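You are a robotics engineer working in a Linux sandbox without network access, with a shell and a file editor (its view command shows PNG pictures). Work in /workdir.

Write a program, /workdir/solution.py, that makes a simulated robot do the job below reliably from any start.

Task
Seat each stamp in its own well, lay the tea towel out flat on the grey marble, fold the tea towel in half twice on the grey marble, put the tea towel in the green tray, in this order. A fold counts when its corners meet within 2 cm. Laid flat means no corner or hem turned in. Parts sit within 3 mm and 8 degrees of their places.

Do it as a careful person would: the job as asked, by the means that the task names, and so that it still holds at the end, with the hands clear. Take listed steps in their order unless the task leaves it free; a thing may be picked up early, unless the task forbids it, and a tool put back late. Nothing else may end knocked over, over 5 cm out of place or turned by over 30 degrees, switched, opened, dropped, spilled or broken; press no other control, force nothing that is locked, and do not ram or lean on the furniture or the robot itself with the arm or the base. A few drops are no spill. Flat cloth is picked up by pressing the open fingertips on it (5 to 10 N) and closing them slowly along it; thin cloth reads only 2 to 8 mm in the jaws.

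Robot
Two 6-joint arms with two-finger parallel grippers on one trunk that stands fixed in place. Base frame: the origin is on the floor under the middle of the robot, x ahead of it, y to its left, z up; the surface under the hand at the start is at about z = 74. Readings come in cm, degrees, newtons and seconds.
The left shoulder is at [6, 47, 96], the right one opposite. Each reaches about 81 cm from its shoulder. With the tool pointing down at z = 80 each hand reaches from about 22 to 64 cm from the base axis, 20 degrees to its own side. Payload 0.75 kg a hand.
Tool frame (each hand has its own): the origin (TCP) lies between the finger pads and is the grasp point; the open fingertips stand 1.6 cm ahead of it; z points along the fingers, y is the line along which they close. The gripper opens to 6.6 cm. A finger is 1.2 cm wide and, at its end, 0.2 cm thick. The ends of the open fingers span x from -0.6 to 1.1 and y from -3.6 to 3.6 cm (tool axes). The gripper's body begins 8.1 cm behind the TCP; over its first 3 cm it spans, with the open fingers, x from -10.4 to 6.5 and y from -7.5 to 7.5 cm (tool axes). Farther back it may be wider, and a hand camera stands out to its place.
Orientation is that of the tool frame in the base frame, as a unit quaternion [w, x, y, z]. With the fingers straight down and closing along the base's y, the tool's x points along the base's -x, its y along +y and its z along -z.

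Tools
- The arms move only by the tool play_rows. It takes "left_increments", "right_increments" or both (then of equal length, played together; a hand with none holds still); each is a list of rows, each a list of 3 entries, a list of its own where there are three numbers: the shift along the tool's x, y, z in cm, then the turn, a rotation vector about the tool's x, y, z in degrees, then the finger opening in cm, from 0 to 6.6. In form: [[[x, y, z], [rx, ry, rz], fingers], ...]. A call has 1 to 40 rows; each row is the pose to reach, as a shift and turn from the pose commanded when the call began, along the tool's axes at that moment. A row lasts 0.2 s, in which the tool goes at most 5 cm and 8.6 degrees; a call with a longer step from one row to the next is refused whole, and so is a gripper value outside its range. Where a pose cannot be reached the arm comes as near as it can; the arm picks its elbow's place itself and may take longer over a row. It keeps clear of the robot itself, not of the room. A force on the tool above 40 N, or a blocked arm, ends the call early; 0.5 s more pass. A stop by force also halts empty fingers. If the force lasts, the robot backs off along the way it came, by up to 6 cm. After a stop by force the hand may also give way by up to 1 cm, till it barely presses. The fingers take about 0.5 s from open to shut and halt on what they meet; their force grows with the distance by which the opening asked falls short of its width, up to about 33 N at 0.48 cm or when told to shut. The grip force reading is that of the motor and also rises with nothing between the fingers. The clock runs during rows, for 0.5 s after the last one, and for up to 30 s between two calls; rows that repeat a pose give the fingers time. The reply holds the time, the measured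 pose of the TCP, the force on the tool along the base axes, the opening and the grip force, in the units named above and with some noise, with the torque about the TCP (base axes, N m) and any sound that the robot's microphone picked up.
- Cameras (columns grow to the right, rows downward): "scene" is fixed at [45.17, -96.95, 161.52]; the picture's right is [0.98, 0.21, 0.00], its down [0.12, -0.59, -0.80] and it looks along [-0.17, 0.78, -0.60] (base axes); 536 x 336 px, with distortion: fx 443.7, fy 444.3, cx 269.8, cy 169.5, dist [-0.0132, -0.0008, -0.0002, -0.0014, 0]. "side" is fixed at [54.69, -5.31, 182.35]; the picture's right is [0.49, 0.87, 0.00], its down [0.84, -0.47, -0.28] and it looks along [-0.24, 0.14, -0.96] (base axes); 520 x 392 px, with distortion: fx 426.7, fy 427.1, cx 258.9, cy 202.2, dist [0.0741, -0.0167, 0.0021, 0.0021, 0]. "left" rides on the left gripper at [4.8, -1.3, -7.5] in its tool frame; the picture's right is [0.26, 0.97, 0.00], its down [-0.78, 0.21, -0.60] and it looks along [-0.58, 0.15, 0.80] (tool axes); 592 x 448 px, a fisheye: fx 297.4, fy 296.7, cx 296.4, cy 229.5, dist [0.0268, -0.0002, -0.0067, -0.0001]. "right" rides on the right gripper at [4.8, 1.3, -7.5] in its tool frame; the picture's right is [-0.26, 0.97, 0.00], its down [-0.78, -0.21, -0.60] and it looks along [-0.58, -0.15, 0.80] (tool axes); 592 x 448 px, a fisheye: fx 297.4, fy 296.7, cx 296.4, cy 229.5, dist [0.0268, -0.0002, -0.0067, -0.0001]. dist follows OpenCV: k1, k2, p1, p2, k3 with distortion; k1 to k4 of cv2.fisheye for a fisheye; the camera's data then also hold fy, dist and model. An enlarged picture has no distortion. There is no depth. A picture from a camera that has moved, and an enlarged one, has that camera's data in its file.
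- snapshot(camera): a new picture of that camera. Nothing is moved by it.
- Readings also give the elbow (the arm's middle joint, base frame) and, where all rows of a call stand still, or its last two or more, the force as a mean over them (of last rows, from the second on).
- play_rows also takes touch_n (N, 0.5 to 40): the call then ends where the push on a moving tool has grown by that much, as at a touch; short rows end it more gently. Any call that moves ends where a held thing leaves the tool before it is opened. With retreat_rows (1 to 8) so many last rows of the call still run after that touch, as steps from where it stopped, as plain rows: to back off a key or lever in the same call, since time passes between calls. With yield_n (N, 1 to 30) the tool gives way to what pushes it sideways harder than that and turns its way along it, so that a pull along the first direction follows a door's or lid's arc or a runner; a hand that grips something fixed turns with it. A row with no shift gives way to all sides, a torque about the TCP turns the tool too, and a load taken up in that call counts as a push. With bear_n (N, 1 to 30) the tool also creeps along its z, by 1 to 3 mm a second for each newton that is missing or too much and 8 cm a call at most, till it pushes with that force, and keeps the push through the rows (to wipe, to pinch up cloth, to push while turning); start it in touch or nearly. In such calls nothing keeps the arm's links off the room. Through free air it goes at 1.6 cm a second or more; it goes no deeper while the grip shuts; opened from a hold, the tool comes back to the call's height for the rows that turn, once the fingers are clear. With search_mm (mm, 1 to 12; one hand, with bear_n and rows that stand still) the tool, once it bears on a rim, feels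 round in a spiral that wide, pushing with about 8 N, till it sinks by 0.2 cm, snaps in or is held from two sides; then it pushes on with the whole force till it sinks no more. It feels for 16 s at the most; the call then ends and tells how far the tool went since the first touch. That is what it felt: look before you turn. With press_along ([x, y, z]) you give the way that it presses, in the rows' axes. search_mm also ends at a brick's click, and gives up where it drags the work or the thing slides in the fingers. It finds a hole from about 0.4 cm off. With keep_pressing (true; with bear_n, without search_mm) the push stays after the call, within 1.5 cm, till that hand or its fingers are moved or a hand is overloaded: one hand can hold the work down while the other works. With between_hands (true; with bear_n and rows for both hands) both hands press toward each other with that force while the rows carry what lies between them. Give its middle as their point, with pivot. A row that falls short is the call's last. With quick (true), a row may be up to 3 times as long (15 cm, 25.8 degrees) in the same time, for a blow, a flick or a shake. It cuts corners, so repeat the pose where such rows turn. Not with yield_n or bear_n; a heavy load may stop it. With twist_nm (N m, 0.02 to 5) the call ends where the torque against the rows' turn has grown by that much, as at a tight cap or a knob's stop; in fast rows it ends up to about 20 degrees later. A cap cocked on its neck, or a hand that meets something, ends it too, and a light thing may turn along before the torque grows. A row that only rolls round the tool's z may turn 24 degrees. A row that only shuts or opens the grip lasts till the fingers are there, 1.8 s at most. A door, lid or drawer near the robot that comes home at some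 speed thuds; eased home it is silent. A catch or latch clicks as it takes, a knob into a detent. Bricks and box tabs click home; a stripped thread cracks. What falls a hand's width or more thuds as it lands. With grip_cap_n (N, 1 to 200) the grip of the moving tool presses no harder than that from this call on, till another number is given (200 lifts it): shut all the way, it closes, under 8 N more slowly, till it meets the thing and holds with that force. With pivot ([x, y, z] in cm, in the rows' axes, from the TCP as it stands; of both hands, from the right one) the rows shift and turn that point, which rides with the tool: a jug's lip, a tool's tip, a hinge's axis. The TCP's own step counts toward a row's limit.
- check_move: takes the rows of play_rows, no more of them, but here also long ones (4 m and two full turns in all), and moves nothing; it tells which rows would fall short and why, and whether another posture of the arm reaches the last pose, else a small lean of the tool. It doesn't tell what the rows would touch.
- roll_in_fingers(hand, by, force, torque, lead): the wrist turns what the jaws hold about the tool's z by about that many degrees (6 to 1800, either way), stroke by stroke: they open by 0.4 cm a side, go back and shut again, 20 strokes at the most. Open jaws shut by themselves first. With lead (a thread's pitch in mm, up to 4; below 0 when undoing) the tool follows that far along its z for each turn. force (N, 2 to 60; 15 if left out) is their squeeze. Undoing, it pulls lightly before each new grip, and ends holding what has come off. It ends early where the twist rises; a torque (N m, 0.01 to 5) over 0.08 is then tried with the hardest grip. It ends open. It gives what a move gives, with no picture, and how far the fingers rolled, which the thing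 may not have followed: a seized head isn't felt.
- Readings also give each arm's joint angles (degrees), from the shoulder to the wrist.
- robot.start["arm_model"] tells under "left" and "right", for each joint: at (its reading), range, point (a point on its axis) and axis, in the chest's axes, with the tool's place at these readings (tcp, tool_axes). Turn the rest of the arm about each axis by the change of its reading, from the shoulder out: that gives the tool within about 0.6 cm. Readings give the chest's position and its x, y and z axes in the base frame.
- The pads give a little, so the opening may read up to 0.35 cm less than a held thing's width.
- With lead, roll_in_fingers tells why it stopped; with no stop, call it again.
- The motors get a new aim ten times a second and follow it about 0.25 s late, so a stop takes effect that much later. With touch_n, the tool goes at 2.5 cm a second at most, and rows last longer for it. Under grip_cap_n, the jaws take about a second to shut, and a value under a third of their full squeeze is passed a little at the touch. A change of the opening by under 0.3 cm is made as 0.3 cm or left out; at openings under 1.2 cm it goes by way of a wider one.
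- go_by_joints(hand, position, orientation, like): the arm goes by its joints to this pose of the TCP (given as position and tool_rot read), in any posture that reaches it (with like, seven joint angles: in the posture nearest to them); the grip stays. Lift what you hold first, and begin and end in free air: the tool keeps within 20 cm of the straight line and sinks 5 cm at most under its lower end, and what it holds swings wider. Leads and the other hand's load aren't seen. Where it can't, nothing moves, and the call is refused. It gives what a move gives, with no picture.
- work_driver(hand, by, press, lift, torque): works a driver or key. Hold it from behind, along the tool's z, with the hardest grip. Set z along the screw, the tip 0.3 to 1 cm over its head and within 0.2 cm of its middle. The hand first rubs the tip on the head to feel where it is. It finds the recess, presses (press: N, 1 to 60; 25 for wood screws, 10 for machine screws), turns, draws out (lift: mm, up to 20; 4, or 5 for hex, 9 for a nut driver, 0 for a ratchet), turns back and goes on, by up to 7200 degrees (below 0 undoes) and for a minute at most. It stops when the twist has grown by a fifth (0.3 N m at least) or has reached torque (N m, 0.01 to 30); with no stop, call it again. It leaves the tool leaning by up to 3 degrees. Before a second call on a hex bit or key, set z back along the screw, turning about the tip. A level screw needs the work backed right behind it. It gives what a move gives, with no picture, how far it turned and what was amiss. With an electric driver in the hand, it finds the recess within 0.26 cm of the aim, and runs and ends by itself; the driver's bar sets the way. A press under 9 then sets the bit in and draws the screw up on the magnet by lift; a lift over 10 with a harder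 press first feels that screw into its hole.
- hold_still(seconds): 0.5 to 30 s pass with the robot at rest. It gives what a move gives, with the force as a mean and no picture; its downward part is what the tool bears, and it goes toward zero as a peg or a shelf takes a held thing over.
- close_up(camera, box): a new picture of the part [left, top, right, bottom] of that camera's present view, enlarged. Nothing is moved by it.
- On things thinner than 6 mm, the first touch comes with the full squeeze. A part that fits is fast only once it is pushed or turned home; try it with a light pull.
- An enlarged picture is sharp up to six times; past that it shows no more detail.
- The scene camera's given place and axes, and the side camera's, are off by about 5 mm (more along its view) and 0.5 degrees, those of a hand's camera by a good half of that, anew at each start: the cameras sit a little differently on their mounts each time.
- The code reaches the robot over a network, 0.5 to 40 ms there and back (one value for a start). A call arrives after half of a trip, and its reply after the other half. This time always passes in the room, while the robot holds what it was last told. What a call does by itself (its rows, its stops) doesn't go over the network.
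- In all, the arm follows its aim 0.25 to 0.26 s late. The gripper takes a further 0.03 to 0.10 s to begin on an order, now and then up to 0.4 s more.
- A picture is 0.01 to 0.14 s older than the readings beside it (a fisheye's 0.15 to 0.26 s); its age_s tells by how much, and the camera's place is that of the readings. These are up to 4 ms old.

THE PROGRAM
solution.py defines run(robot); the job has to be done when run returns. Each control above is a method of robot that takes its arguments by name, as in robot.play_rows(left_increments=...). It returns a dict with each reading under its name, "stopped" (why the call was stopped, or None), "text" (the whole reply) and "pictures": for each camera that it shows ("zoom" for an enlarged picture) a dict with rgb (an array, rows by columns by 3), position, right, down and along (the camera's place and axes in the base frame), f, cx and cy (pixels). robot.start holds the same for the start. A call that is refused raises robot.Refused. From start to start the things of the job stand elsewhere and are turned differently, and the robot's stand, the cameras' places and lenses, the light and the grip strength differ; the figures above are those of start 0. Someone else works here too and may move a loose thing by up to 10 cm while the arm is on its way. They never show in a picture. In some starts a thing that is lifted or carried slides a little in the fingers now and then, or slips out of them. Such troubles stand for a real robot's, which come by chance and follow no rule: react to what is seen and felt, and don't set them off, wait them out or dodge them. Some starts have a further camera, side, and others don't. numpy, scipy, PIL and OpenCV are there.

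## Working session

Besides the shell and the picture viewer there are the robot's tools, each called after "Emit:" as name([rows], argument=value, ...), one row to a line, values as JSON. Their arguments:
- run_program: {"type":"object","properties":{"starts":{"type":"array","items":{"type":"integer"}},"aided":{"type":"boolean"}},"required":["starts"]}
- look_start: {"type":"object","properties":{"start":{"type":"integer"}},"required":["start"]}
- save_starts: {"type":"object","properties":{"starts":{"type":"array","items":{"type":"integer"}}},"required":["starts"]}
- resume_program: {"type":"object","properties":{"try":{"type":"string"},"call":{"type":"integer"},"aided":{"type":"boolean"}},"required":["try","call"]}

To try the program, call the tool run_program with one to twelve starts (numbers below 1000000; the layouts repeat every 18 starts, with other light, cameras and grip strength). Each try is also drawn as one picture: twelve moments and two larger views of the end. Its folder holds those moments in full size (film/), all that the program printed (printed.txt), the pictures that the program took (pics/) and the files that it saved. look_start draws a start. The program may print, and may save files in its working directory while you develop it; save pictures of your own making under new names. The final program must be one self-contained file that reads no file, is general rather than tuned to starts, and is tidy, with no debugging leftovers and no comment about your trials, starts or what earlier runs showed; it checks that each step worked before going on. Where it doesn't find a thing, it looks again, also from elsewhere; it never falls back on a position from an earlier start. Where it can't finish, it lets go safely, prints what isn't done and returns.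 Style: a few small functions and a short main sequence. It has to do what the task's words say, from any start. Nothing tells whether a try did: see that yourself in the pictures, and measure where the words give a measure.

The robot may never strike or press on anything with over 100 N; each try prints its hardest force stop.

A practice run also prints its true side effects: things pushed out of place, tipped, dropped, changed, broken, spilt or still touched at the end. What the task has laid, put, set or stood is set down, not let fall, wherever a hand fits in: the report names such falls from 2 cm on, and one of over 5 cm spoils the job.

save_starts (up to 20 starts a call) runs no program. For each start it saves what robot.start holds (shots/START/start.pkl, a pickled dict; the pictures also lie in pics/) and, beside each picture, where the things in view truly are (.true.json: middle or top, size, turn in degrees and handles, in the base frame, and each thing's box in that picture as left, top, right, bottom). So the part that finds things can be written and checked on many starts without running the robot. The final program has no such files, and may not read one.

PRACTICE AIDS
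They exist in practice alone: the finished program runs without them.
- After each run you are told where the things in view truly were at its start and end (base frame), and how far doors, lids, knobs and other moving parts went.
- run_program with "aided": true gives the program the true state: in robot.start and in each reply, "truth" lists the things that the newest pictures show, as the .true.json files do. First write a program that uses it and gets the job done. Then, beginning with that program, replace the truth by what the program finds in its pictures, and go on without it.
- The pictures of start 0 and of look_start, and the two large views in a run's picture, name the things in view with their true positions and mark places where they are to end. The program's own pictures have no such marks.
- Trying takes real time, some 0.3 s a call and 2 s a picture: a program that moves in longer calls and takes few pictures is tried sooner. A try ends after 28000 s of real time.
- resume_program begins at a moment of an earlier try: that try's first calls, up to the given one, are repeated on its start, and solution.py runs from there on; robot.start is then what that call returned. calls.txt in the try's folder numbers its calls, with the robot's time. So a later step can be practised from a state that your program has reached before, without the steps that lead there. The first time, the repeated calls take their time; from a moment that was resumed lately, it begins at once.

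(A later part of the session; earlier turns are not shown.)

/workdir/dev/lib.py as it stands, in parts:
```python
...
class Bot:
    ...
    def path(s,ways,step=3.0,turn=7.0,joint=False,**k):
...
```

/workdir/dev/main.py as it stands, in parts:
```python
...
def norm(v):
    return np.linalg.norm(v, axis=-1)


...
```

View /tmp/a.png

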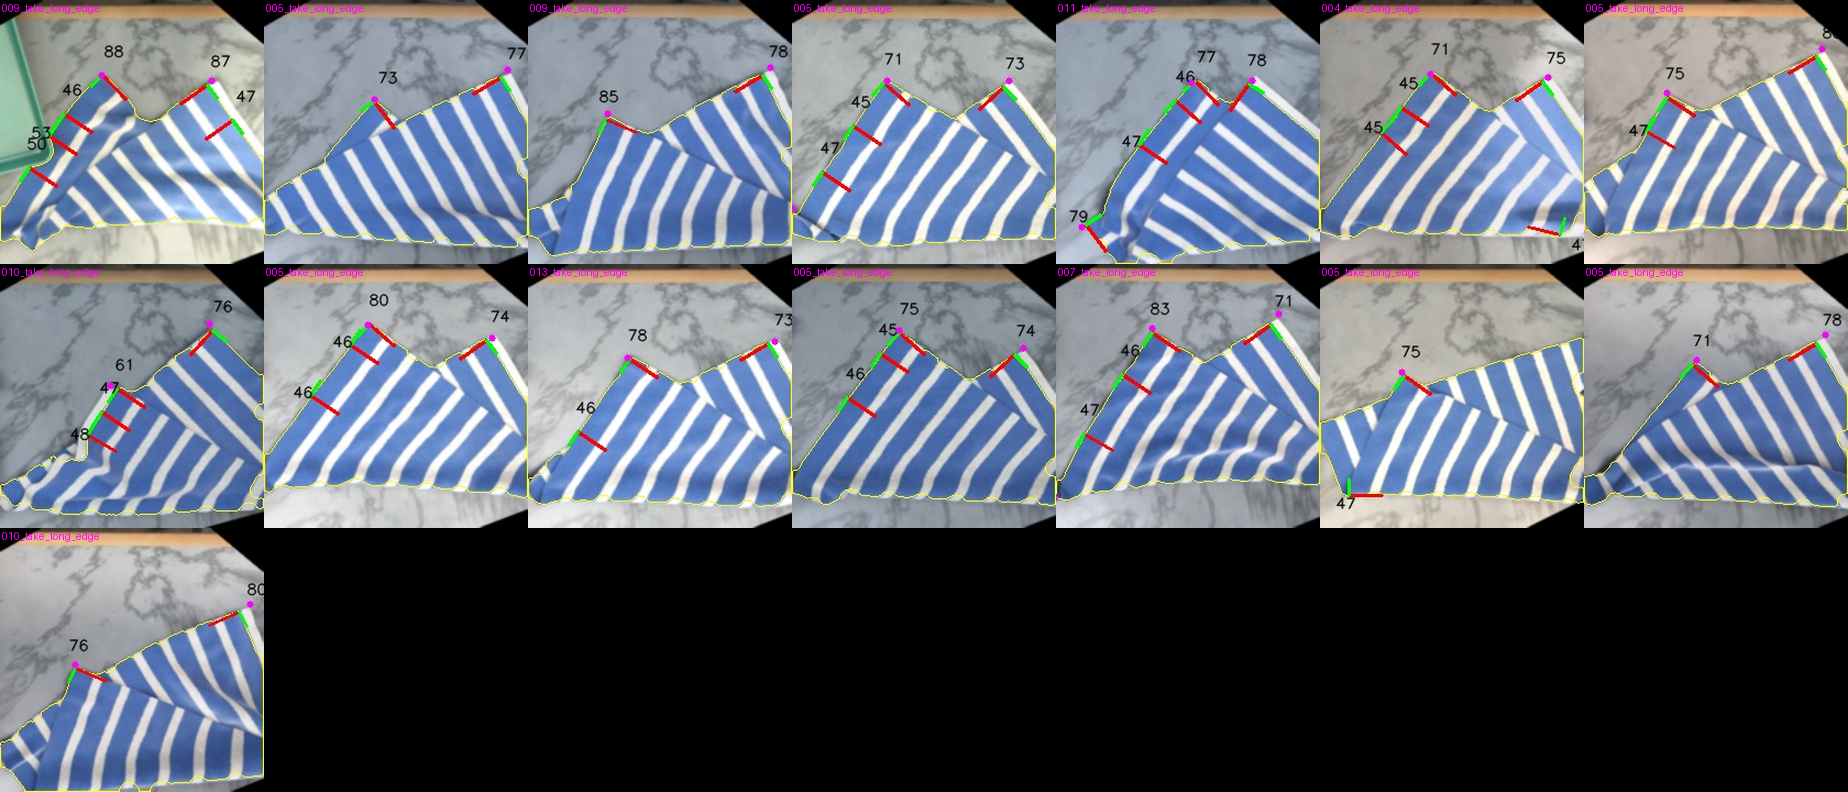

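```bash
cd /workdir
cat > dev/chain.py <<'E'
import numpy as np, itertools
N=14; L=2.2; g=981
def sim(path,curl,length,c=2.0,drag=0.0,mu=0.5,damp=1.0,lag=0.12):
    """path: rows (x,z) every .2 s; vectorised over curl,length"""
    curl,length=np.broadcast_arrays(curl,length); M=len(curl); l=(length/N)[:,None]
    dt=2.5e-4; T=np.arange(len(path))*0.2; rest=np.zeros((M,N-1)); rest[:,-2]=np.radians(curl)*0.6; rest[:,-1]=np.radians(curl)*0.4
    p=np.zeros((M,N+1,2)); p[...,0]=path[0][0]; p[...,1]=path[0][1]-np.arange(N+1)*l; v=0*p
    a=np.array(path[0],float); b=a.copy(); B=c**3*g/L**2; out=[]; path=np.array(path,float)
    for t in np.arange(-1.5,T[-1]+0.8,dt):
        want=np.array([np.interp(t,T,path[:,0]),np.interp(t,T,path[:,1])]); a+=(want-a)*dt/lag; b+=(a-b)*dt/lag
        d=np.diff(p,axis=1); n=np.linalg.norm(d,axis=2); u=d/n[...,None]; dv=np.diff(v,axis=1)
        f=np.zeros_like(p); f[...,1]-=g
        s=(3e6*(n-l)+300*(dv*u).sum(2))[...,None]*u; f[:,:-1]+=s; f[:,1:]-=s
        nrm=np.stack([-u[...,1],u[...,0]],-1); w=(dv*nrm).sum(2)/n
        ang=np.arctan2(u[:,:-1,0]*u[:,1:,1]-u[:,:-1,1]*u[:,1:,0],(u[:,:-1]*u[:,1:]).sum(2))
        tq=B*(ang+rest)+0.01*B*np.diff(w,axis=1)
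        link=np.zeros((M,N)); link[:,:-1]+=tq; link[:,1:]-=tq
        q=(link/n)[...,None]*nrm; f[:,1:]+=q; f[:,:-1]-=q
        f-=(damp+(8 if t<-0.2 else 0)+drag*np.linalg.norm(v,axis=2,keepdims=True))*v
        fn=np.maximum(-p[...,1]*3e5-200*v[...,1]*(p[...,1]<0),0)*(p[...,1]<0); f[...,1]+=fn; f[...,0]-=mu*fn*np.tanh(v[...,0]/1.0)
        v+=f*dt; p+=v*dt; p[:,0]=b; v[:,0]=(a-b)/lag
    return p[:,-1,0]>p[:,-3,0]+2, p[:,-1,0]-p[:,0,0]
def rows(pts,step):
    r=[pts[0]]
    for a,b,s in zip(pts,pts[1:],step):
        k=max(1,int(np.ceil(np.hypot(b[0]-a[0],b[1]-a[1])/s))); r+=[tuple(np.add(a,np.subtract(b,a)*(i+1)/k)) for i in range(k)]
    return r
if __name__=='__main__':
  from multiprocessing import Pool
  V={'old':rows([(30,33),(41,30),(34,25),(15.5,8),(8.2,1.5)],[2]*4),
   'static':rows([(42,33),(34,25),(15.5,8),(7,1.5)],[2]*3),
   'swing22':rows([(26,34),(41,32),(33,26),(15.5,8),(7,1.5)],[4.4,4.4,4.4,2.5]),
   'swing40':rows([(22,34),(40,32),(30,24),(15.5,8),(7,1.5)],[9,9,8,3]),
   'swing40low':rows([(22,36),(40,30),(30,21),(15.5,8),(7,1.5)],[10,9,7,3]),
   'swing60low':rows([(16,36),(38,30),(28,19),(15.5,8),(7,1.5)],[12,12,8,3]),
   'pull60':rows([(42,32),(30,28),(20,18),(12,7),(7,1.5)],[13,15,14,4]),
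   'drop':rows([(20,36),(40,33),(36,22),(15.5,8),(7,1.5)],[10.2,12,7,3]),
   'drop22':rows([(26,35),(39,31),(37,24),(15.5,8),(7,1.5)],[4.6,4.4,4.4,2.5]),
   }
  C=[0,30,45,60,75,90,110]; Ls=[28,29.5,31]; cc,ll=np.array(list(itertools.product(C,Ls))).T
  def job(k):
    ok,ext=sim(V[k[0]],cc,ll,drag=k[1]); return k,ok.reshape(len(C),3).T
  with Pool(4) as P:
    for k,ok in P.map(job,[(k,d) for k in V for d in (0,0.03)]): print(f'{k[0]:11s} drag {k[1]:.2f}',' | '.join(''.join('+' if x else '-' for x in r) for r in ok))
E
nproc; time python3 dev/chain.py
```

```text
2
old         drag 0.00 ++----- | ------- | -------
old         drag 0.03 ++----- | ------- | -------
static      drag 0.00 +------ | +------ | +------
static      drag 0.03 +------ | +------ | +------
swing22     drag 0.00 ++----- | +++++++ | +++++++
swing22     drag 0.03 +++---- | +++++++ | ++++++-
swing40     drag 0.00 +++++++ | +++++++ | +++++++
swing40     drag 0.03 +++++++ | +++++++ | -------
swing40low  drag 0.00 +++++++ | +------ | -------
swing40low  drag 0.03 ++++--- | ------- | -------
swing60low  drag 0.00 +++++++ | +------ | -------
swing60low  drag 0.03 ------- | ----+-- | ------+
pull60      drag 0.00 +++++++ | +++++++ | +++++++
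pull60      drag 0.03 +++++++ | +++++++ | +++++++
drop        drag 0.00 ++++--- | ------- | ------+
drop        drag 0.03 ------- | ----+++ | ------+
drop22      drag 0.00 ++++++- | ------- | -------
drop22      drag 0.03 +++---- | +------ | -------
real	0m23.542s
user	0m44.055s
sys	0m0.039s
```

```bash
cd /workdir && cat > dev/chain2.py <<'E'
from chain import *
from multiprocessing import Pool
V={'pull60':rows([(42,32),(30,28),(20,18),(12,7),(7,1.5)],[13,15,14,4]),
 'pull40':rows([(40,33),(32,30),(25,24),(18,15),(12,7),(7,1.5)],[9,10,12,11,4]),
 'pull40b':rows([(40,33),(32,29),(25,22),(18,13),(12,6),(7,1.5)],[9,10,12,11,4]),
 'pull22':rows([(40,32.5),(32,27),(16,9),(7,1.5)],[4.9,4.9,3]),
 'sw22+pull40':rows([(28,34),(40,33),(32,29),(25,22),(18,13),(12,6),(7,1.5)],[4.4,9,10,12,11,4]),
 'sw30+pull40':rows([(28,34),(40,33.5),(32,29),(25,22),(18,13),(12,6),(7,1.5)],[6.1,10,10,12,11,4]),
 'sw22+30':rows([(28,34),(40,33),(30,25.5),(16,9),(7,1.5)],[4.4,6.5,6.5,4]),
 'sw22+22':rows([(28,34),(40,32.5),(33,26),(16,9),(7,1.5)],[4.4,4.8,4.8,4]),
 }
C=[0,45,70,90,120]; Ls=[27.5,29,30.5,31.5]; cc,ll=np.array(list(itertools.product(C,Ls))).T
def job(k):
    ok,ext=sim(V[k[0]],cc,ll,**k[1]); return k,ok.reshape(len(C),4).T,ext.reshape(len(C),4).T
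if __name__=='__main__':
  with Pool(2) as P:
    for k,ok,ext in P.map(job,[(k,d) for k in V for d in (dict(),dict(drag=0.03,lag=0.14),dict(damp=4,c=2.6,lag=0.08))]): print(f'{k[0]:12s} {str(k[1]):36s}',' | '.join(''.join('+' if x else '-' for x in r) for r in ok),(ext[:,0]-Ls).round(1))
E
cd dev && time python3 chain2.py
```

```text
pull60       {}                                   +++++ | +++++ | +++++ | +++++ [-2.9 -0.7 -0.6 -0.5]
pull60       {'drag': 0.03, 'lag': 0.14}          +++++ | +++++ | +++++ | ++++- [-0.3 -0.3 -0.3 -0.3]
pull60       {'damp': 4, 'c': 2.6, 'lag': 0.08}   +++++ | +++++ | +++++ | +++++ [-0.3 -0.3 -0.3 -0.3]
pull40       {}                                   +++++ | +++++ | +++++ | +++++ [-3.2 -3.3 -0.5 -0.4]
pull40       {'drag': 0.03, 'lag': 0.14}          +++++ | +++++ | +++++ | +++++ [-0.9 -0.7 -0.5 -0.3]
pull40       {'damp': 4, 'c': 2.6, 'lag': 0.08}   +++++ | +++++ | +++++ | +++++ [-0.4 -0.3 -0.3 -0.3]
pull40b      {}                                   +++++ | +++++ | +++++ | ++++- [-0.7 -0.5 -0.5 -0.3]
pull40b      {'drag': 0.03, 'lag': 0.14}          +++++ | +++++ | +++++ | ++--- [-0.3 -0.3 -0.3 -0.3]
pull40b      {'damp': 4, 'c': 2.6, 'lag': 0.08}   +++++ | +++++ | +++++ | +++-- [-0.3 -0.3 -0.3 -0.3]
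pull22       {}                                   +++-- | ++++- | ++++- | +---- [-0.7 -0.3 -0.3 -0.3]
pull22       {'drag': 0.03, 'lag': 0.14}          ++--- | ++++- | +++-- | +---- [-0.4 -0.3 -0.3 -0.3]
pull22       {'damp': 4, 'c': 2.6, 'lag': 0.08}   ++++- | ++++- | +++-- | +++-- [-0.3 -0.3 -0.3 -0.3]
sw22+pull40  {}                                   +++++ | +++++ | +++++ | +++++ [-2.9 -0.7 -0.3 -0.3]
sw22+pull40  {'drag': 0.03, 'lag': 0.14}          +++++ | +++++ | +++++ | +++++ [-0.3 -0.3 -0.3 -0.3]
sw22+pull40  {'damp': 4, 'c': 2.6, 'lag': 0.08}   +++++ | +++++ | +++++ | +++-- [-0.3 -0.3 -0.3 -0.3]
sw30+pull40  {}                                   +++++ | +++++ | +++++ | +++++ [-3.  -0.7 -0.3 -0.3]
sw30+pull40  {'drag': 0.03, 'lag': 0.14}          +++++ | +++++ | +++++ | ----- [-0.3 -0.3 -0.3 -4.9]
sw30+pull40  {'damp': 4, 'c': 2.6, 'lag': 0.08}   +++++ | +++++ | +++++ | +++-- [-0.3 -0.3 -0.3 -0.3]
sw22+30      {}                                   +++++ | +++++ | +++++ | +++++ [-1.  -0.6 -0.3 -0.3]
sw22+30      {'drag': 0.03, 'lag': 0.14}          +++++ | +++++ | +++++ | ++++- [-0.3 -0.3 -0.3 -0.3]
sw22+30      {'damp': 4, 'c': 2.6, 'lag': 0.08}   ++++- | +++++ | +++++ | +++-- [-0.3 -0.3 -0.3 -0.3]
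sw22+22      {}                                   ++++- | +++++ | +++++ | +++-- [-0.3 -0.3 -0.3 -0.3]
sw22+22      {'drag': 0.03, 'lag': 0.14}          ++++- | +++++ | +++++ | ----- [-0.3 -0.3 -0.3 -4.9]
sw22+22      {'damp': 4, 'c': 2.6, 'lag': 0.08}   ++++- | +++++ | +++-- | +++-- [-0.3 -0.3 -0.3 -0.3]
real	0m23.747s
user	0m45.289s
sys	0m0.040s
```

```bash
cd /workdir; ls; ls dev dev/src; wc -l dev/src/*; cp -r dev/src dev/src_073; cat dev/src/a_core.py
```

```text
dev
locks
mont.py
pics
runs
shots
solution.py
start0
dev:
__pycache__
brief.py
build.py
cal1.py
cal2.py
cal3.py
cal4.py
chain.py
chain2.py
col1.py
col2.py
colours.py
dbg.py
ed.py
ev1.py
fr1.py
geo1.py
geo2.py
gt.pkl
h1.py
h2.py
h3.py
h4.py
layouts.py
lib.py
main.py
mock.py
mont.py
src
src_051
src_053
src_064
src_067
src_069
src_070
src_071
src_072
t1.py
t2.py
t3.py
t4.py
zoom.py

dev/src:
a_core.py
b_stampsee.py
c_stamps.py
d_clothsee.py
e_cloth.py
f_fold.py
  427 dev/src/a_core.py
  154 dev/src/b_stampsee.py
  214 dev/src/c_stamps.py
  147 dev/src/d_clothsee.py
  366 dev/src/e_cloth.py
  168 dev/src/f_fold.py
 1476 total
"""Seat the biscuit stamps, then spread, fold and put away the tea towel.

Lengths are in cm, angles in degrees, and places in the robot's base frame.
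"""
import itertools
from collections import namedtuple

import cv2
import numpy as np
from scipy import ndimage
from scipy.optimize import least_squares, minimize
from scipy.spatial.transform import Rotation as Rot

TABLE = 74.0
HANDS = ("left", "right")
OTHER = {"left": "right", "right": "left"}
SIGN = {"left": -1, "right": 1}
SHOULDER = {"left": np.array([6.0, 47, 96]), "right": np.array([6.0, -47, 96])}
UPPER_ARM, FOREARM, HAND, CRANK = 30.58, 30.0, 19.97, 11.25
LIMITS = np.array([[-175, 175], [-104, 70], [CRANK + 26, 178], [-175, 175], [-105, 126], [-175, 175]])
FINGERTIP = 1.65
OPEN = 6.6


class Trouble(Exception):
    """A step did not work out."""


# ---------------------------------------------------------------- geometry

def vec(*values):
    return np.array(values, float)


def unit(v):
    return np.asarray(v, float) / max(np.linalg.norm(v), 1e-9)


def norm(v):
    return np.linalg.norm(v, axis=-1)


def wrap(angle, period=360):
    return (angle + period / 2) % period - period / 2


def bearing(v):
    return np.degrees(np.arctan2(v[1], v[0]))


def way(angle):
    return vec(np.cos(np.radians(angle)), np.sin(np.radians(angle)))


def at(point, z):
    return vec(point[0], point[1], z)


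def rz(angle):
    return Rot.from_rotvec([0, 0, np.radians(angle)])


def ry(angle):
    return Rot.from_rotvec([0, np.radians(angle), 0])


def tool(yaw, lean=0, toward=None):
    """Fingers down with the camera looking along yaw, then tipped by lean to point toward a bearing."""
    toward = yaw if toward is None else toward
    return rz(toward) * ry(-lean) * rz(yaw - toward) * ry(180)


def heading(hand, point):
    return bearing(np.asarray(point)[:2] - SHOULDER[hand][:2])


def forward(hand, q):
    """Pose of the tool for six joint angles."""
    s = SIGN[hand]
    base = rz(s * q[0])
    fore = base * ry(q[1] + q[2])
    turn = fore * rz(s * q[3]) * ry(q[4]) * rz(s * q[5])
    elbow = SHOULDER[hand] + (base * ry(q[1] + CRANK)).apply([0, 0, UPPER_ARM])
    return elbow + fore.apply([0, 0, FOREARM]) + turn.apply([0, 0, HAND]), turn


def inverse(hand, point, turn, near=None):
    """Joint angles for a pose of the tool, with the wrist as near to a given posture as it can be."""
    s = SIGN[hand]
    wrist = point - turn.apply([0, 0, HAND]) - SHOULDER[hand]
    span, swing = norm(wrist), bearing(wrist)
    tip = np.degrees(np.arctan2(norm(wrist[:2]), wrist[2]))
    inner, outer = (np.degrees(np.arccos(np.clip((a * a + span * span - b * b) / (2 * a * span), -1, 1)))
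                    for a, b in ((UPPER_ARM, FOREARM), (FOREARM, UPPER_ARM)))
    rest = (rz(swing) * ry(tip + outer)).inv() * turn
    along = rest.apply([0, 0, 1])
    roll, bend = bearing(along), np.degrees(np.arccos(np.clip(along[2], -1, 1)))
    postures = []
    for r, b in ((roll, bend), (wrap(roll + 180), -bend)):
        spin = bearing(((rz(r) * ry(b)).inv() * rest).apply([1, 0, 0]))
        postures.append(vec(s * swing, tip - inner - CRANK, inner + outer + CRANK, s * r, b, s * spin))
    return min(postures, key=lambda q: abs(q[3]) if near is None else np.abs(q - near)[3:].sum())


def room(hand, point, turn):
    """How many degrees the tightest joint has left at this pose."""
    q = inverse(hand, point, turn)
    return min((q - LIMITS[:, 0]).min(), (LIMITS[:, 1] - q).min())


def upright(hand, point, yaw=None, least=0):
    """The most upright turn of the tool with which the hand reaches the point."""
    toward = heading(hand, point)
    turns = [tool(toward if yaw is None else yaw, lean, toward) for lean in np.arange(least, 120, 2)]
    return next((turn for turn in turns if room(hand, point, turn) >= 5), turns[0])


def droop(q, sense):
    """How far short of their commands friction and weight leave joints that last moved in this sense."""
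    levers = np.sin(np.radians([q[1] + CRANK, q[1] + q[2], q[1] + q[2] + q[4]]))
    rising = vec(-0.16, 0.7 * levers[0] - 0.2, -0.15, -0.06, -0.15, -0.22)
    falling = vec(0.16, 0.25 + levers @ [1.65, 1.2, 0.3], 0.75, 0.06, 0.3, 0.22)
    return (rising + falling + sense * (rising - falling)) / 2


# ---------------------------------------------------------------- the robot

class Arms:
    """The robot, driven by the true poses of its tools rather than by the motors' readings."""

    def __init__(self, robot):
        self.robot, self.read = robot, dict(robot.start)
        self.error = {h: np.zeros(12) for h in HANDS}
        self.grip = {h: OPEN for h in HANDS}
        self.sense = {h: np.zeros(6) for h in HANDS}
        self.sent, self.aim, self.moving = {}, {}, False
        for hand in HANDS:
            self.forget_aim(hand)

    def motor_pose(self, hand):
        w, x, y, z = self.read[hand + "_tool_rot"]
        return vec(*self.read[hand + "_position"]), Rot.from_quat([x, y, z, w])

    def motor_joints(self, hand):
        return inverse(hand, *self.motor_pose(hand), np.delete(self.read[hand + "_joint angles"], 2))

    def joints(self, hand):
        return self.motor_joints(hand) + self.error[hand][:6]

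    def pose(self, hand):
        return forward(hand, self.joints(hand))

    def goal(self, hand):
        return forward(hand, self.aim[hand])

    def gap(self, hand):
        return self.read[hand + "_finger_gap"]

    def forget_aim(self, hand):
        """The robot has dropped its command for the place where the hand now is."""
        self.sent[hand], self.aim[hand] = self.motor_joints(hand), self.joints(hand)

    def recover_aim(self, hand):
        """Tell the robot's present command from where the hand hangs after a move through free air."""
        self.aim[hand] = self.joints(hand)
        self.sent[hand] = self.motor_joints(hand) - droop(self.aim[hand], self.sense[hand])

    def call(self, control, **arguments):
        reply = getattr(self.robot, control)(**arguments)
        self.read.update(reply)
        self.moving = control != "hold_still"
        return reply

    def wait(self, seconds=0.5):
        self.call("hold_still", seconds=seconds)

    def command(self, hand, q, before):
        """Motor angles that bring the joints from before to q."""
        change = q - before
        self.sense[hand] = np.where(np.abs(change) > 0.02, np.sign(change), self.sense[hand])
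        return q - self.error[hand][:6] - droop(q, self.sense[hand])

    def send(self, rows, **options):
        """Play rows of motor angles and opening. False if the robot stopped early."""
        table = {h: np.vstack([np.r_[self.sent[h], self.grip[h]], rows[h]]) for h in rows}
        parts = 1
        for hand, t in table.items():
            poses = [forward(hand, q) for q in t]
            steps = [max(norm(b[0] - a[0]) / 4.4, np.degrees((a[1].inv() * b[1]).magnitude()) / 7.6) for a, b in zip(poses, poses[1:])]
            parts = np.maximum(parts, np.maximum(steps, np.abs(np.diff(t, axis=0)).max(1) / 15))
        ticks = np.r_[0, np.cumsum(np.ceil(parts))]
        for first in np.arange(0, ticks[-1], 40):
            now = np.arange(first + 1, min(first + 40, ticks[-1]) + 1)
            increments = {}
            for hand, t in table.items():
                origin, axes = forward(hand, self.sent[hand])
                increments[hand + "_increments"] = played = []
                for row in np.transpose([np.interp(now, ticks, column) for column in t.T]):
                    point, turn = forward(hand, row)
                    played.append([axes.inv().apply(point - origin).tolist(),
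                                   np.degrees((axes.inv() * turn).as_rotvec()).tolist(), float(np.clip(row[6], 0, OPEN))])
                self.sent[hand], self.grip[hand] = row[:6], row[6]
            reply = self.call("play_rows", **increments, **options)
            cut = bool(reply["stopped"]) or "out of reach" in reply["text"]
            if cut or "bear_n" in options:
                for hand in rows:
                    self.forget_aim(hand)
            if cut:
                return False
        return True

    def follow(self, paths, step=2.5, **options):
        """Take the hands together along straight lines through (point, turn, opening); None keeps a value."""
        last = {h: (*self.goal(h), self.grip[h]) for h in paths}
        rows = {h: [] for h in paths}
        for stage in zip(*paths.values()):
            ends = {h: [old if new is None else new for new, old in zip(stop, last[h])] for h, stop in zip(paths, stage)}
            swings = {h: (last[h][1].inv() * ends[h][1]).as_rotvec() for h in paths}
            count = int(np.ceil(max(max(norm(ends[h][0] - last[h][0]) / step, np.degrees(norm(swings[h])) / 7, 0.5)
                                    for h in paths)))
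            for hand, share in itertools.product(paths, np.arange(1, count + 1) / count):
                (p0, turn, g0), (p1, _, g1) = last[hand], ends[hand]
                q = inverse(hand, p0 + share * (p1 - p0), turn * Rot.from_rotvec(share * swings[hand]), self.aim[hand])
                rows[hand].append(np.r_[self.command(hand, q, self.aim[hand]), g0 + share * (g1 - g0)])
                self.aim[hand] = q
            last = ends
        return self.send(rows, **options)

    def move(self, hand, point=None, turn=None, grip=None, **options):
        return self.follow({hand: [(point, turn, grip)]}, **options)

    def shift(self, hand, by, **options):
        return self.move(hand, self.goal(hand)[0] + by, **options)

    def fingers(self, hand, *openings, **options):
        return self.send({hand: [np.r_[self.sent[hand], g] for g in openings]}, **options)

    def jump(self, hand, point, turn):
        """Go through free air by the joints, which also changes the arm's posture where needed."""
        q = inverse(hand, point, turn)
        motors = self.command(hand, q, self.joints(hand))
        position, axes = forward(hand, motors)
        try:
            reply = self.call("go_by_joints", hand=hand, position=position.tolist(),
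                              orientation=np.roll(axes.as_quat(), 1).tolist(), like=np.insert(motors, 2, 0).tolist())
        except self.robot.Refused:
            return self.move(hand, point, turn)
        self.sent[hand], self.aim[hand] = motors, q
        if reply["stopped"]:
            self.forget_aim(hand)
        return not reply["stopped"]

    def sink(self, hand, point, give=0.55):
        """Go down to a point in stages. False if the hand is held up on the way."""
        start = self.goal(hand)[0]
        stages = max(1, int(np.ceil(norm(point - start) / 1.8)))
        for share in np.arange(1, stages + 1) / stages:
            if not self.move(hand, start + share * (point - start), step=0.7) or self.pose(hand)[0][2] > self.goal(hand)[0][2] + give:
                return False
        return True

    def lower_onto(self, hand, point, turn, within=0.05, tries=3):
        """Come down to a point from just above it, anew and corrected until the hand is really there."""
        aim, back = point, at(0.6 * way(heading(hand, point) + 135), 1.6)
        for _ in range(tries):
            if not self.follow({hand: [(aim + back, turn, None), (aim + back / 3, None, None), (aim, None, None)]}, step=0.9):
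                return False
            miss = point - self.pose(hand)[0]
            if norm(miss * [1, 1, 0.2]) < within:
                break
            aim = aim + 0.8 * miss
        return True

    def park(self, hand):
        point = vec(26, -58 * SIGN[hand], 104)
        self.jump(hand, point, upright(hand, point))

    def look(self, hand, around=None):
        """A picture from a hand's camera, with its true place; enlarged to the given points, if any."""
        if self.moving:
            self.wait()
        if around is None:
            picture = self.robot.snapshot(camera=hand)["pictures"][hand]
        else:
            spots = project(self.camera(hand), around)
            size = vec(*self.robot.start["pictures"][hand]["rgb"].shape[1::-1])
            box = np.r_[np.clip(spots.min(0), 0, size - 40), np.clip(spots.max(0), 40, size)]
            picture = self.robot.close_up(camera=hand, box=box.tolist())["pictures"]["zoom"]
        return corrected(dict(picture, rgb=brightened(picture["rgb"])), hand, self.motor_joints(hand), self.error[hand])

    def camera(self, hand):
        """Where the hand's camera now is, without taking a picture."""
        first = Arms(self.robot).motor_pose(hand)
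        picture = carried(self.robot.start["pictures"][hand], first, self.motor_pose(hand))
        return corrected(picture, hand, self.motor_joints(hand), self.error[hand])


# ---------------------------------------------------------------- cameras

def brightened(rgb):
    """The picture as it is, or smoothed and scaled up if the camera gave it far too little light."""
    level = np.percentile(rgb, 75)
    return rgb if level > 70 else np.uint8(np.minimum(cv2.GaussianBlur(np.float32(rgb), (0, 0), 1) * 160 / max(level, 1), 255))


def carried(camera, old, new):
    """The camera after the frame that it rides on has gone from one pose to another."""
    turn = new[1] * old[1].inv()
    axes = {name: turn.apply(vec(*camera[name])) for name in ("right", "down", "along")}
    return dict(camera, position=new[0] + turn.apply(camera["position"] - old[0]), **axes)


def corrected(camera, hand, q, error):
    """A hand camera's true place, given the errors of the six joints and of its mount."""
    point, turn = forward(hand, q + error[:6])
    true = point + turn.apply(error[6:9]), turn * Rot.from_rotvec(np.radians(error[9:]))
    return carried(camera, forward(hand, q), true)


def project(camera, points):
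    """Pixels at which points show."""
    offset = np.asarray(points, float) - camera["position"]
    x, y, z = (offset @ camera[name] for name in ("right", "down", "along"))
    k = camera.get("dist")
    if camera.get("model") == "fisheye":
        r = np.hypot(x, y) + 1e-9
        t = np.minimum(np.arctan2(r, z), 1.4)
        bent = t * np.polyval([*k[::-1], 1], t * t) / r
        u, v = x * bent, y * bent
    else:
        u, v = x / np.maximum(z, 1e-3), y / np.maximum(z, 1e-3)
        if k is not None:
            r2 = np.minimum(u * u + v * v, 1)
            g = np.polyval([k[4], k[1], k[0], 1], r2)
            u, v = u * g + 2 * k[2] * u * v + k[3] * (r2 + 2 * u * u), v * g + k[2] * (r2 + 2 * v * v) + 2 * k[3] * u * v
    return np.stack([camera["f"] * u + camera["cx"], camera.get("fy", camera["f"]) * v + camera["cy"]], -1)


def grid(low, high, z, scale):
    """Points of a level plane: rows run along x and columns along y, scale to the cm."""
    x, y = np.meshgrid(np.arange(low[0], high[0], 1 / scale), np.arange(low[1], high[1], 1 / scale), indexing="ij")
    return np.dstack([x, y, np.full_like(x, z)])


def redraw(camera, points):
    """The colours that the picture shows at a grid of points; black outside of it."""
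    spots = project(camera, points).astype(np.float32)
    return cv2.remap(np.asarray(camera["rgb"]), spots[..., 0], spots[..., 1], cv2.INTER_LINEAR)


def blueness(rgb):
    return np.log((rgb[..., 2] + 8.0) / (rgb[..., 0] + 8.0))


# ---------------------------------------------------------------- calibration

CALIBRATION_VIEWS = [(32, 4, 93, 0, 0), (42, 10, 94, 85, 0), (50, 5, 96, 0, 30),
                     (44, 9, 90, -85, 10), (36, 12, 101, 40, 0), (46, 0, 92, -40, 20)]


def table_marks(picture):
    """Distinct spots in the grain of the worktop: their places and their looks."""
    centre = picture["position"]
    points = grid(centre - 30, centre + 30, TABLE, 8)
    rgb = redraw(picture, points)
    grey = np.log(rgb.mean(2, dtype=np.float32) + 10)
    grain = np.uint8(np.clip(128 + 700 * (cv2.GaussianBlur(grey, (0, 0), 1) - cv2.GaussianBlur(grey, (0, 0), 10)), 0, 255))
    plain = (rgb.min(2) > 40) & (np.abs(blueness(rgb)) < 0.7) & (norm((points - centre)[..., :2]) < 1.7 * (centre[2] - TABLE))
    sift = cv2.SIFT_create(1500, contrastThreshold=0.015)
    found = sift.detect(grain, cv2.erode(np.uint8(plain), np.ones((13, 13))))
    marks, looks = sift.compute(grain, [cv2.KeyPoint(*spot, size, 0, 0, octave)
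                                        for spot, size, octave in {(m.pt, m.size, m.octave) for m in found}])
    return points[0, 0] + np.reshape([[m.pt[1] / 8, m.pt[0] / 8, 0] for m in marks], (-1, 3)), looks


def same_marks(first, second):
    """Places of the marks that two pictures share."""
    (here, a), (there, b) = first, second
    if min(len(here), len(there)) < 5:
        return here[:0], there[:0]
    unlike = (a * a).sum(1)[:, None] + (b * b).sum(1) - 2 * a @ b.T
    unlike[norm(here[:, None] - there) > 7] = 1e9
    best, two = unlike.argmin(1), np.partition(unlike, 1, axis=1)
    sure = (two[:, 0] < 0.55 * two[:, 1]) & (two[:, 1] < 1e9) & (unlike.argmin(0)[best] == np.arange(len(best)))
    return here[sure], there[best[sure]]


def fit_errors(views):
    """Joint and mount errors of both arms that make all views agree, and how many marks then do."""
    pairs = [(i, j, *same_marks(views[i][3], views[j][3])) for i, j in itertools.combinations(range(len(views)), 2)]
    spread = np.tile([1.5, 1, 1, 4, 2, 4] + [0.3] * 6, 2)

    def misses(errors):
        seen = [(picture, corrected(picture, hand, q, errors.reshape(2, 12)[HANDS.index(hand)])) for hand, q, picture, _ in views]
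        turns = [np.linalg.solve(*([c["right"], c["down"], c["along"]] for c in pair)) for pair in seen]

        def on_table(i, marks):
            rays, eye = (marks - seen[i][0]["position"]) @ turns[i], seen[i][1]["position"]
            return eye[:2] + rays[:, :2] * (TABLE - eye[2]) / rays[:, 2:]
        return np.vstack([on_table(i, a) - on_table(j, b) for i, j, a, b in pairs])

    errors = np.zeros(24)
    for tolerance in (3, 1.5, 0.7, 0.3, 0.15, 0.1, 0.1):
        trust = 1 / np.sqrt(1 + (norm(misses(errors)) / tolerance) ** 2)[:, None]
        errors = least_squares(lambda e: np.r_[(trust * misses(e)).ravel(), 0.3 * e / spread], errors, max_nfev=3).x
    return errors.reshape(2, 12), int((norm(misses(errors)) < 0.25).sum())


def calibrate(arms):
    """Learn how the tools truly stand, from views of the worktop in varied postures."""
    views = []
    arms.park("right")
    for extra in (0, 8):
        for hand in HANDS:
            for x, y, z, spin, lean in CALIBRATION_VIEWS:
                point = vec(x, -SIGN[hand] * (y + extra) + 8, z + extra / 2)
                arms.jump(hand, point, upright(hand, point, heading(hand, point) + spin, lean))
                picture = arms.look(hand)
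                views.append((hand, arms.motor_joints(hand), picture, table_marks(picture)))
            arms.park(hand)
        errors, agreeing = fit_errors(views)
        if agreeing > 300:
            arms.error = dict(zip(HANDS, errors))
            for hand in HANDS:
                arms.aim[hand] = arms.joints(hand)
            return [corrected(picture, hand, q, arms.error[hand]) for hand, q, picture, _ in views]
    raise Trouble("the hand cameras could not be calibrated")
```

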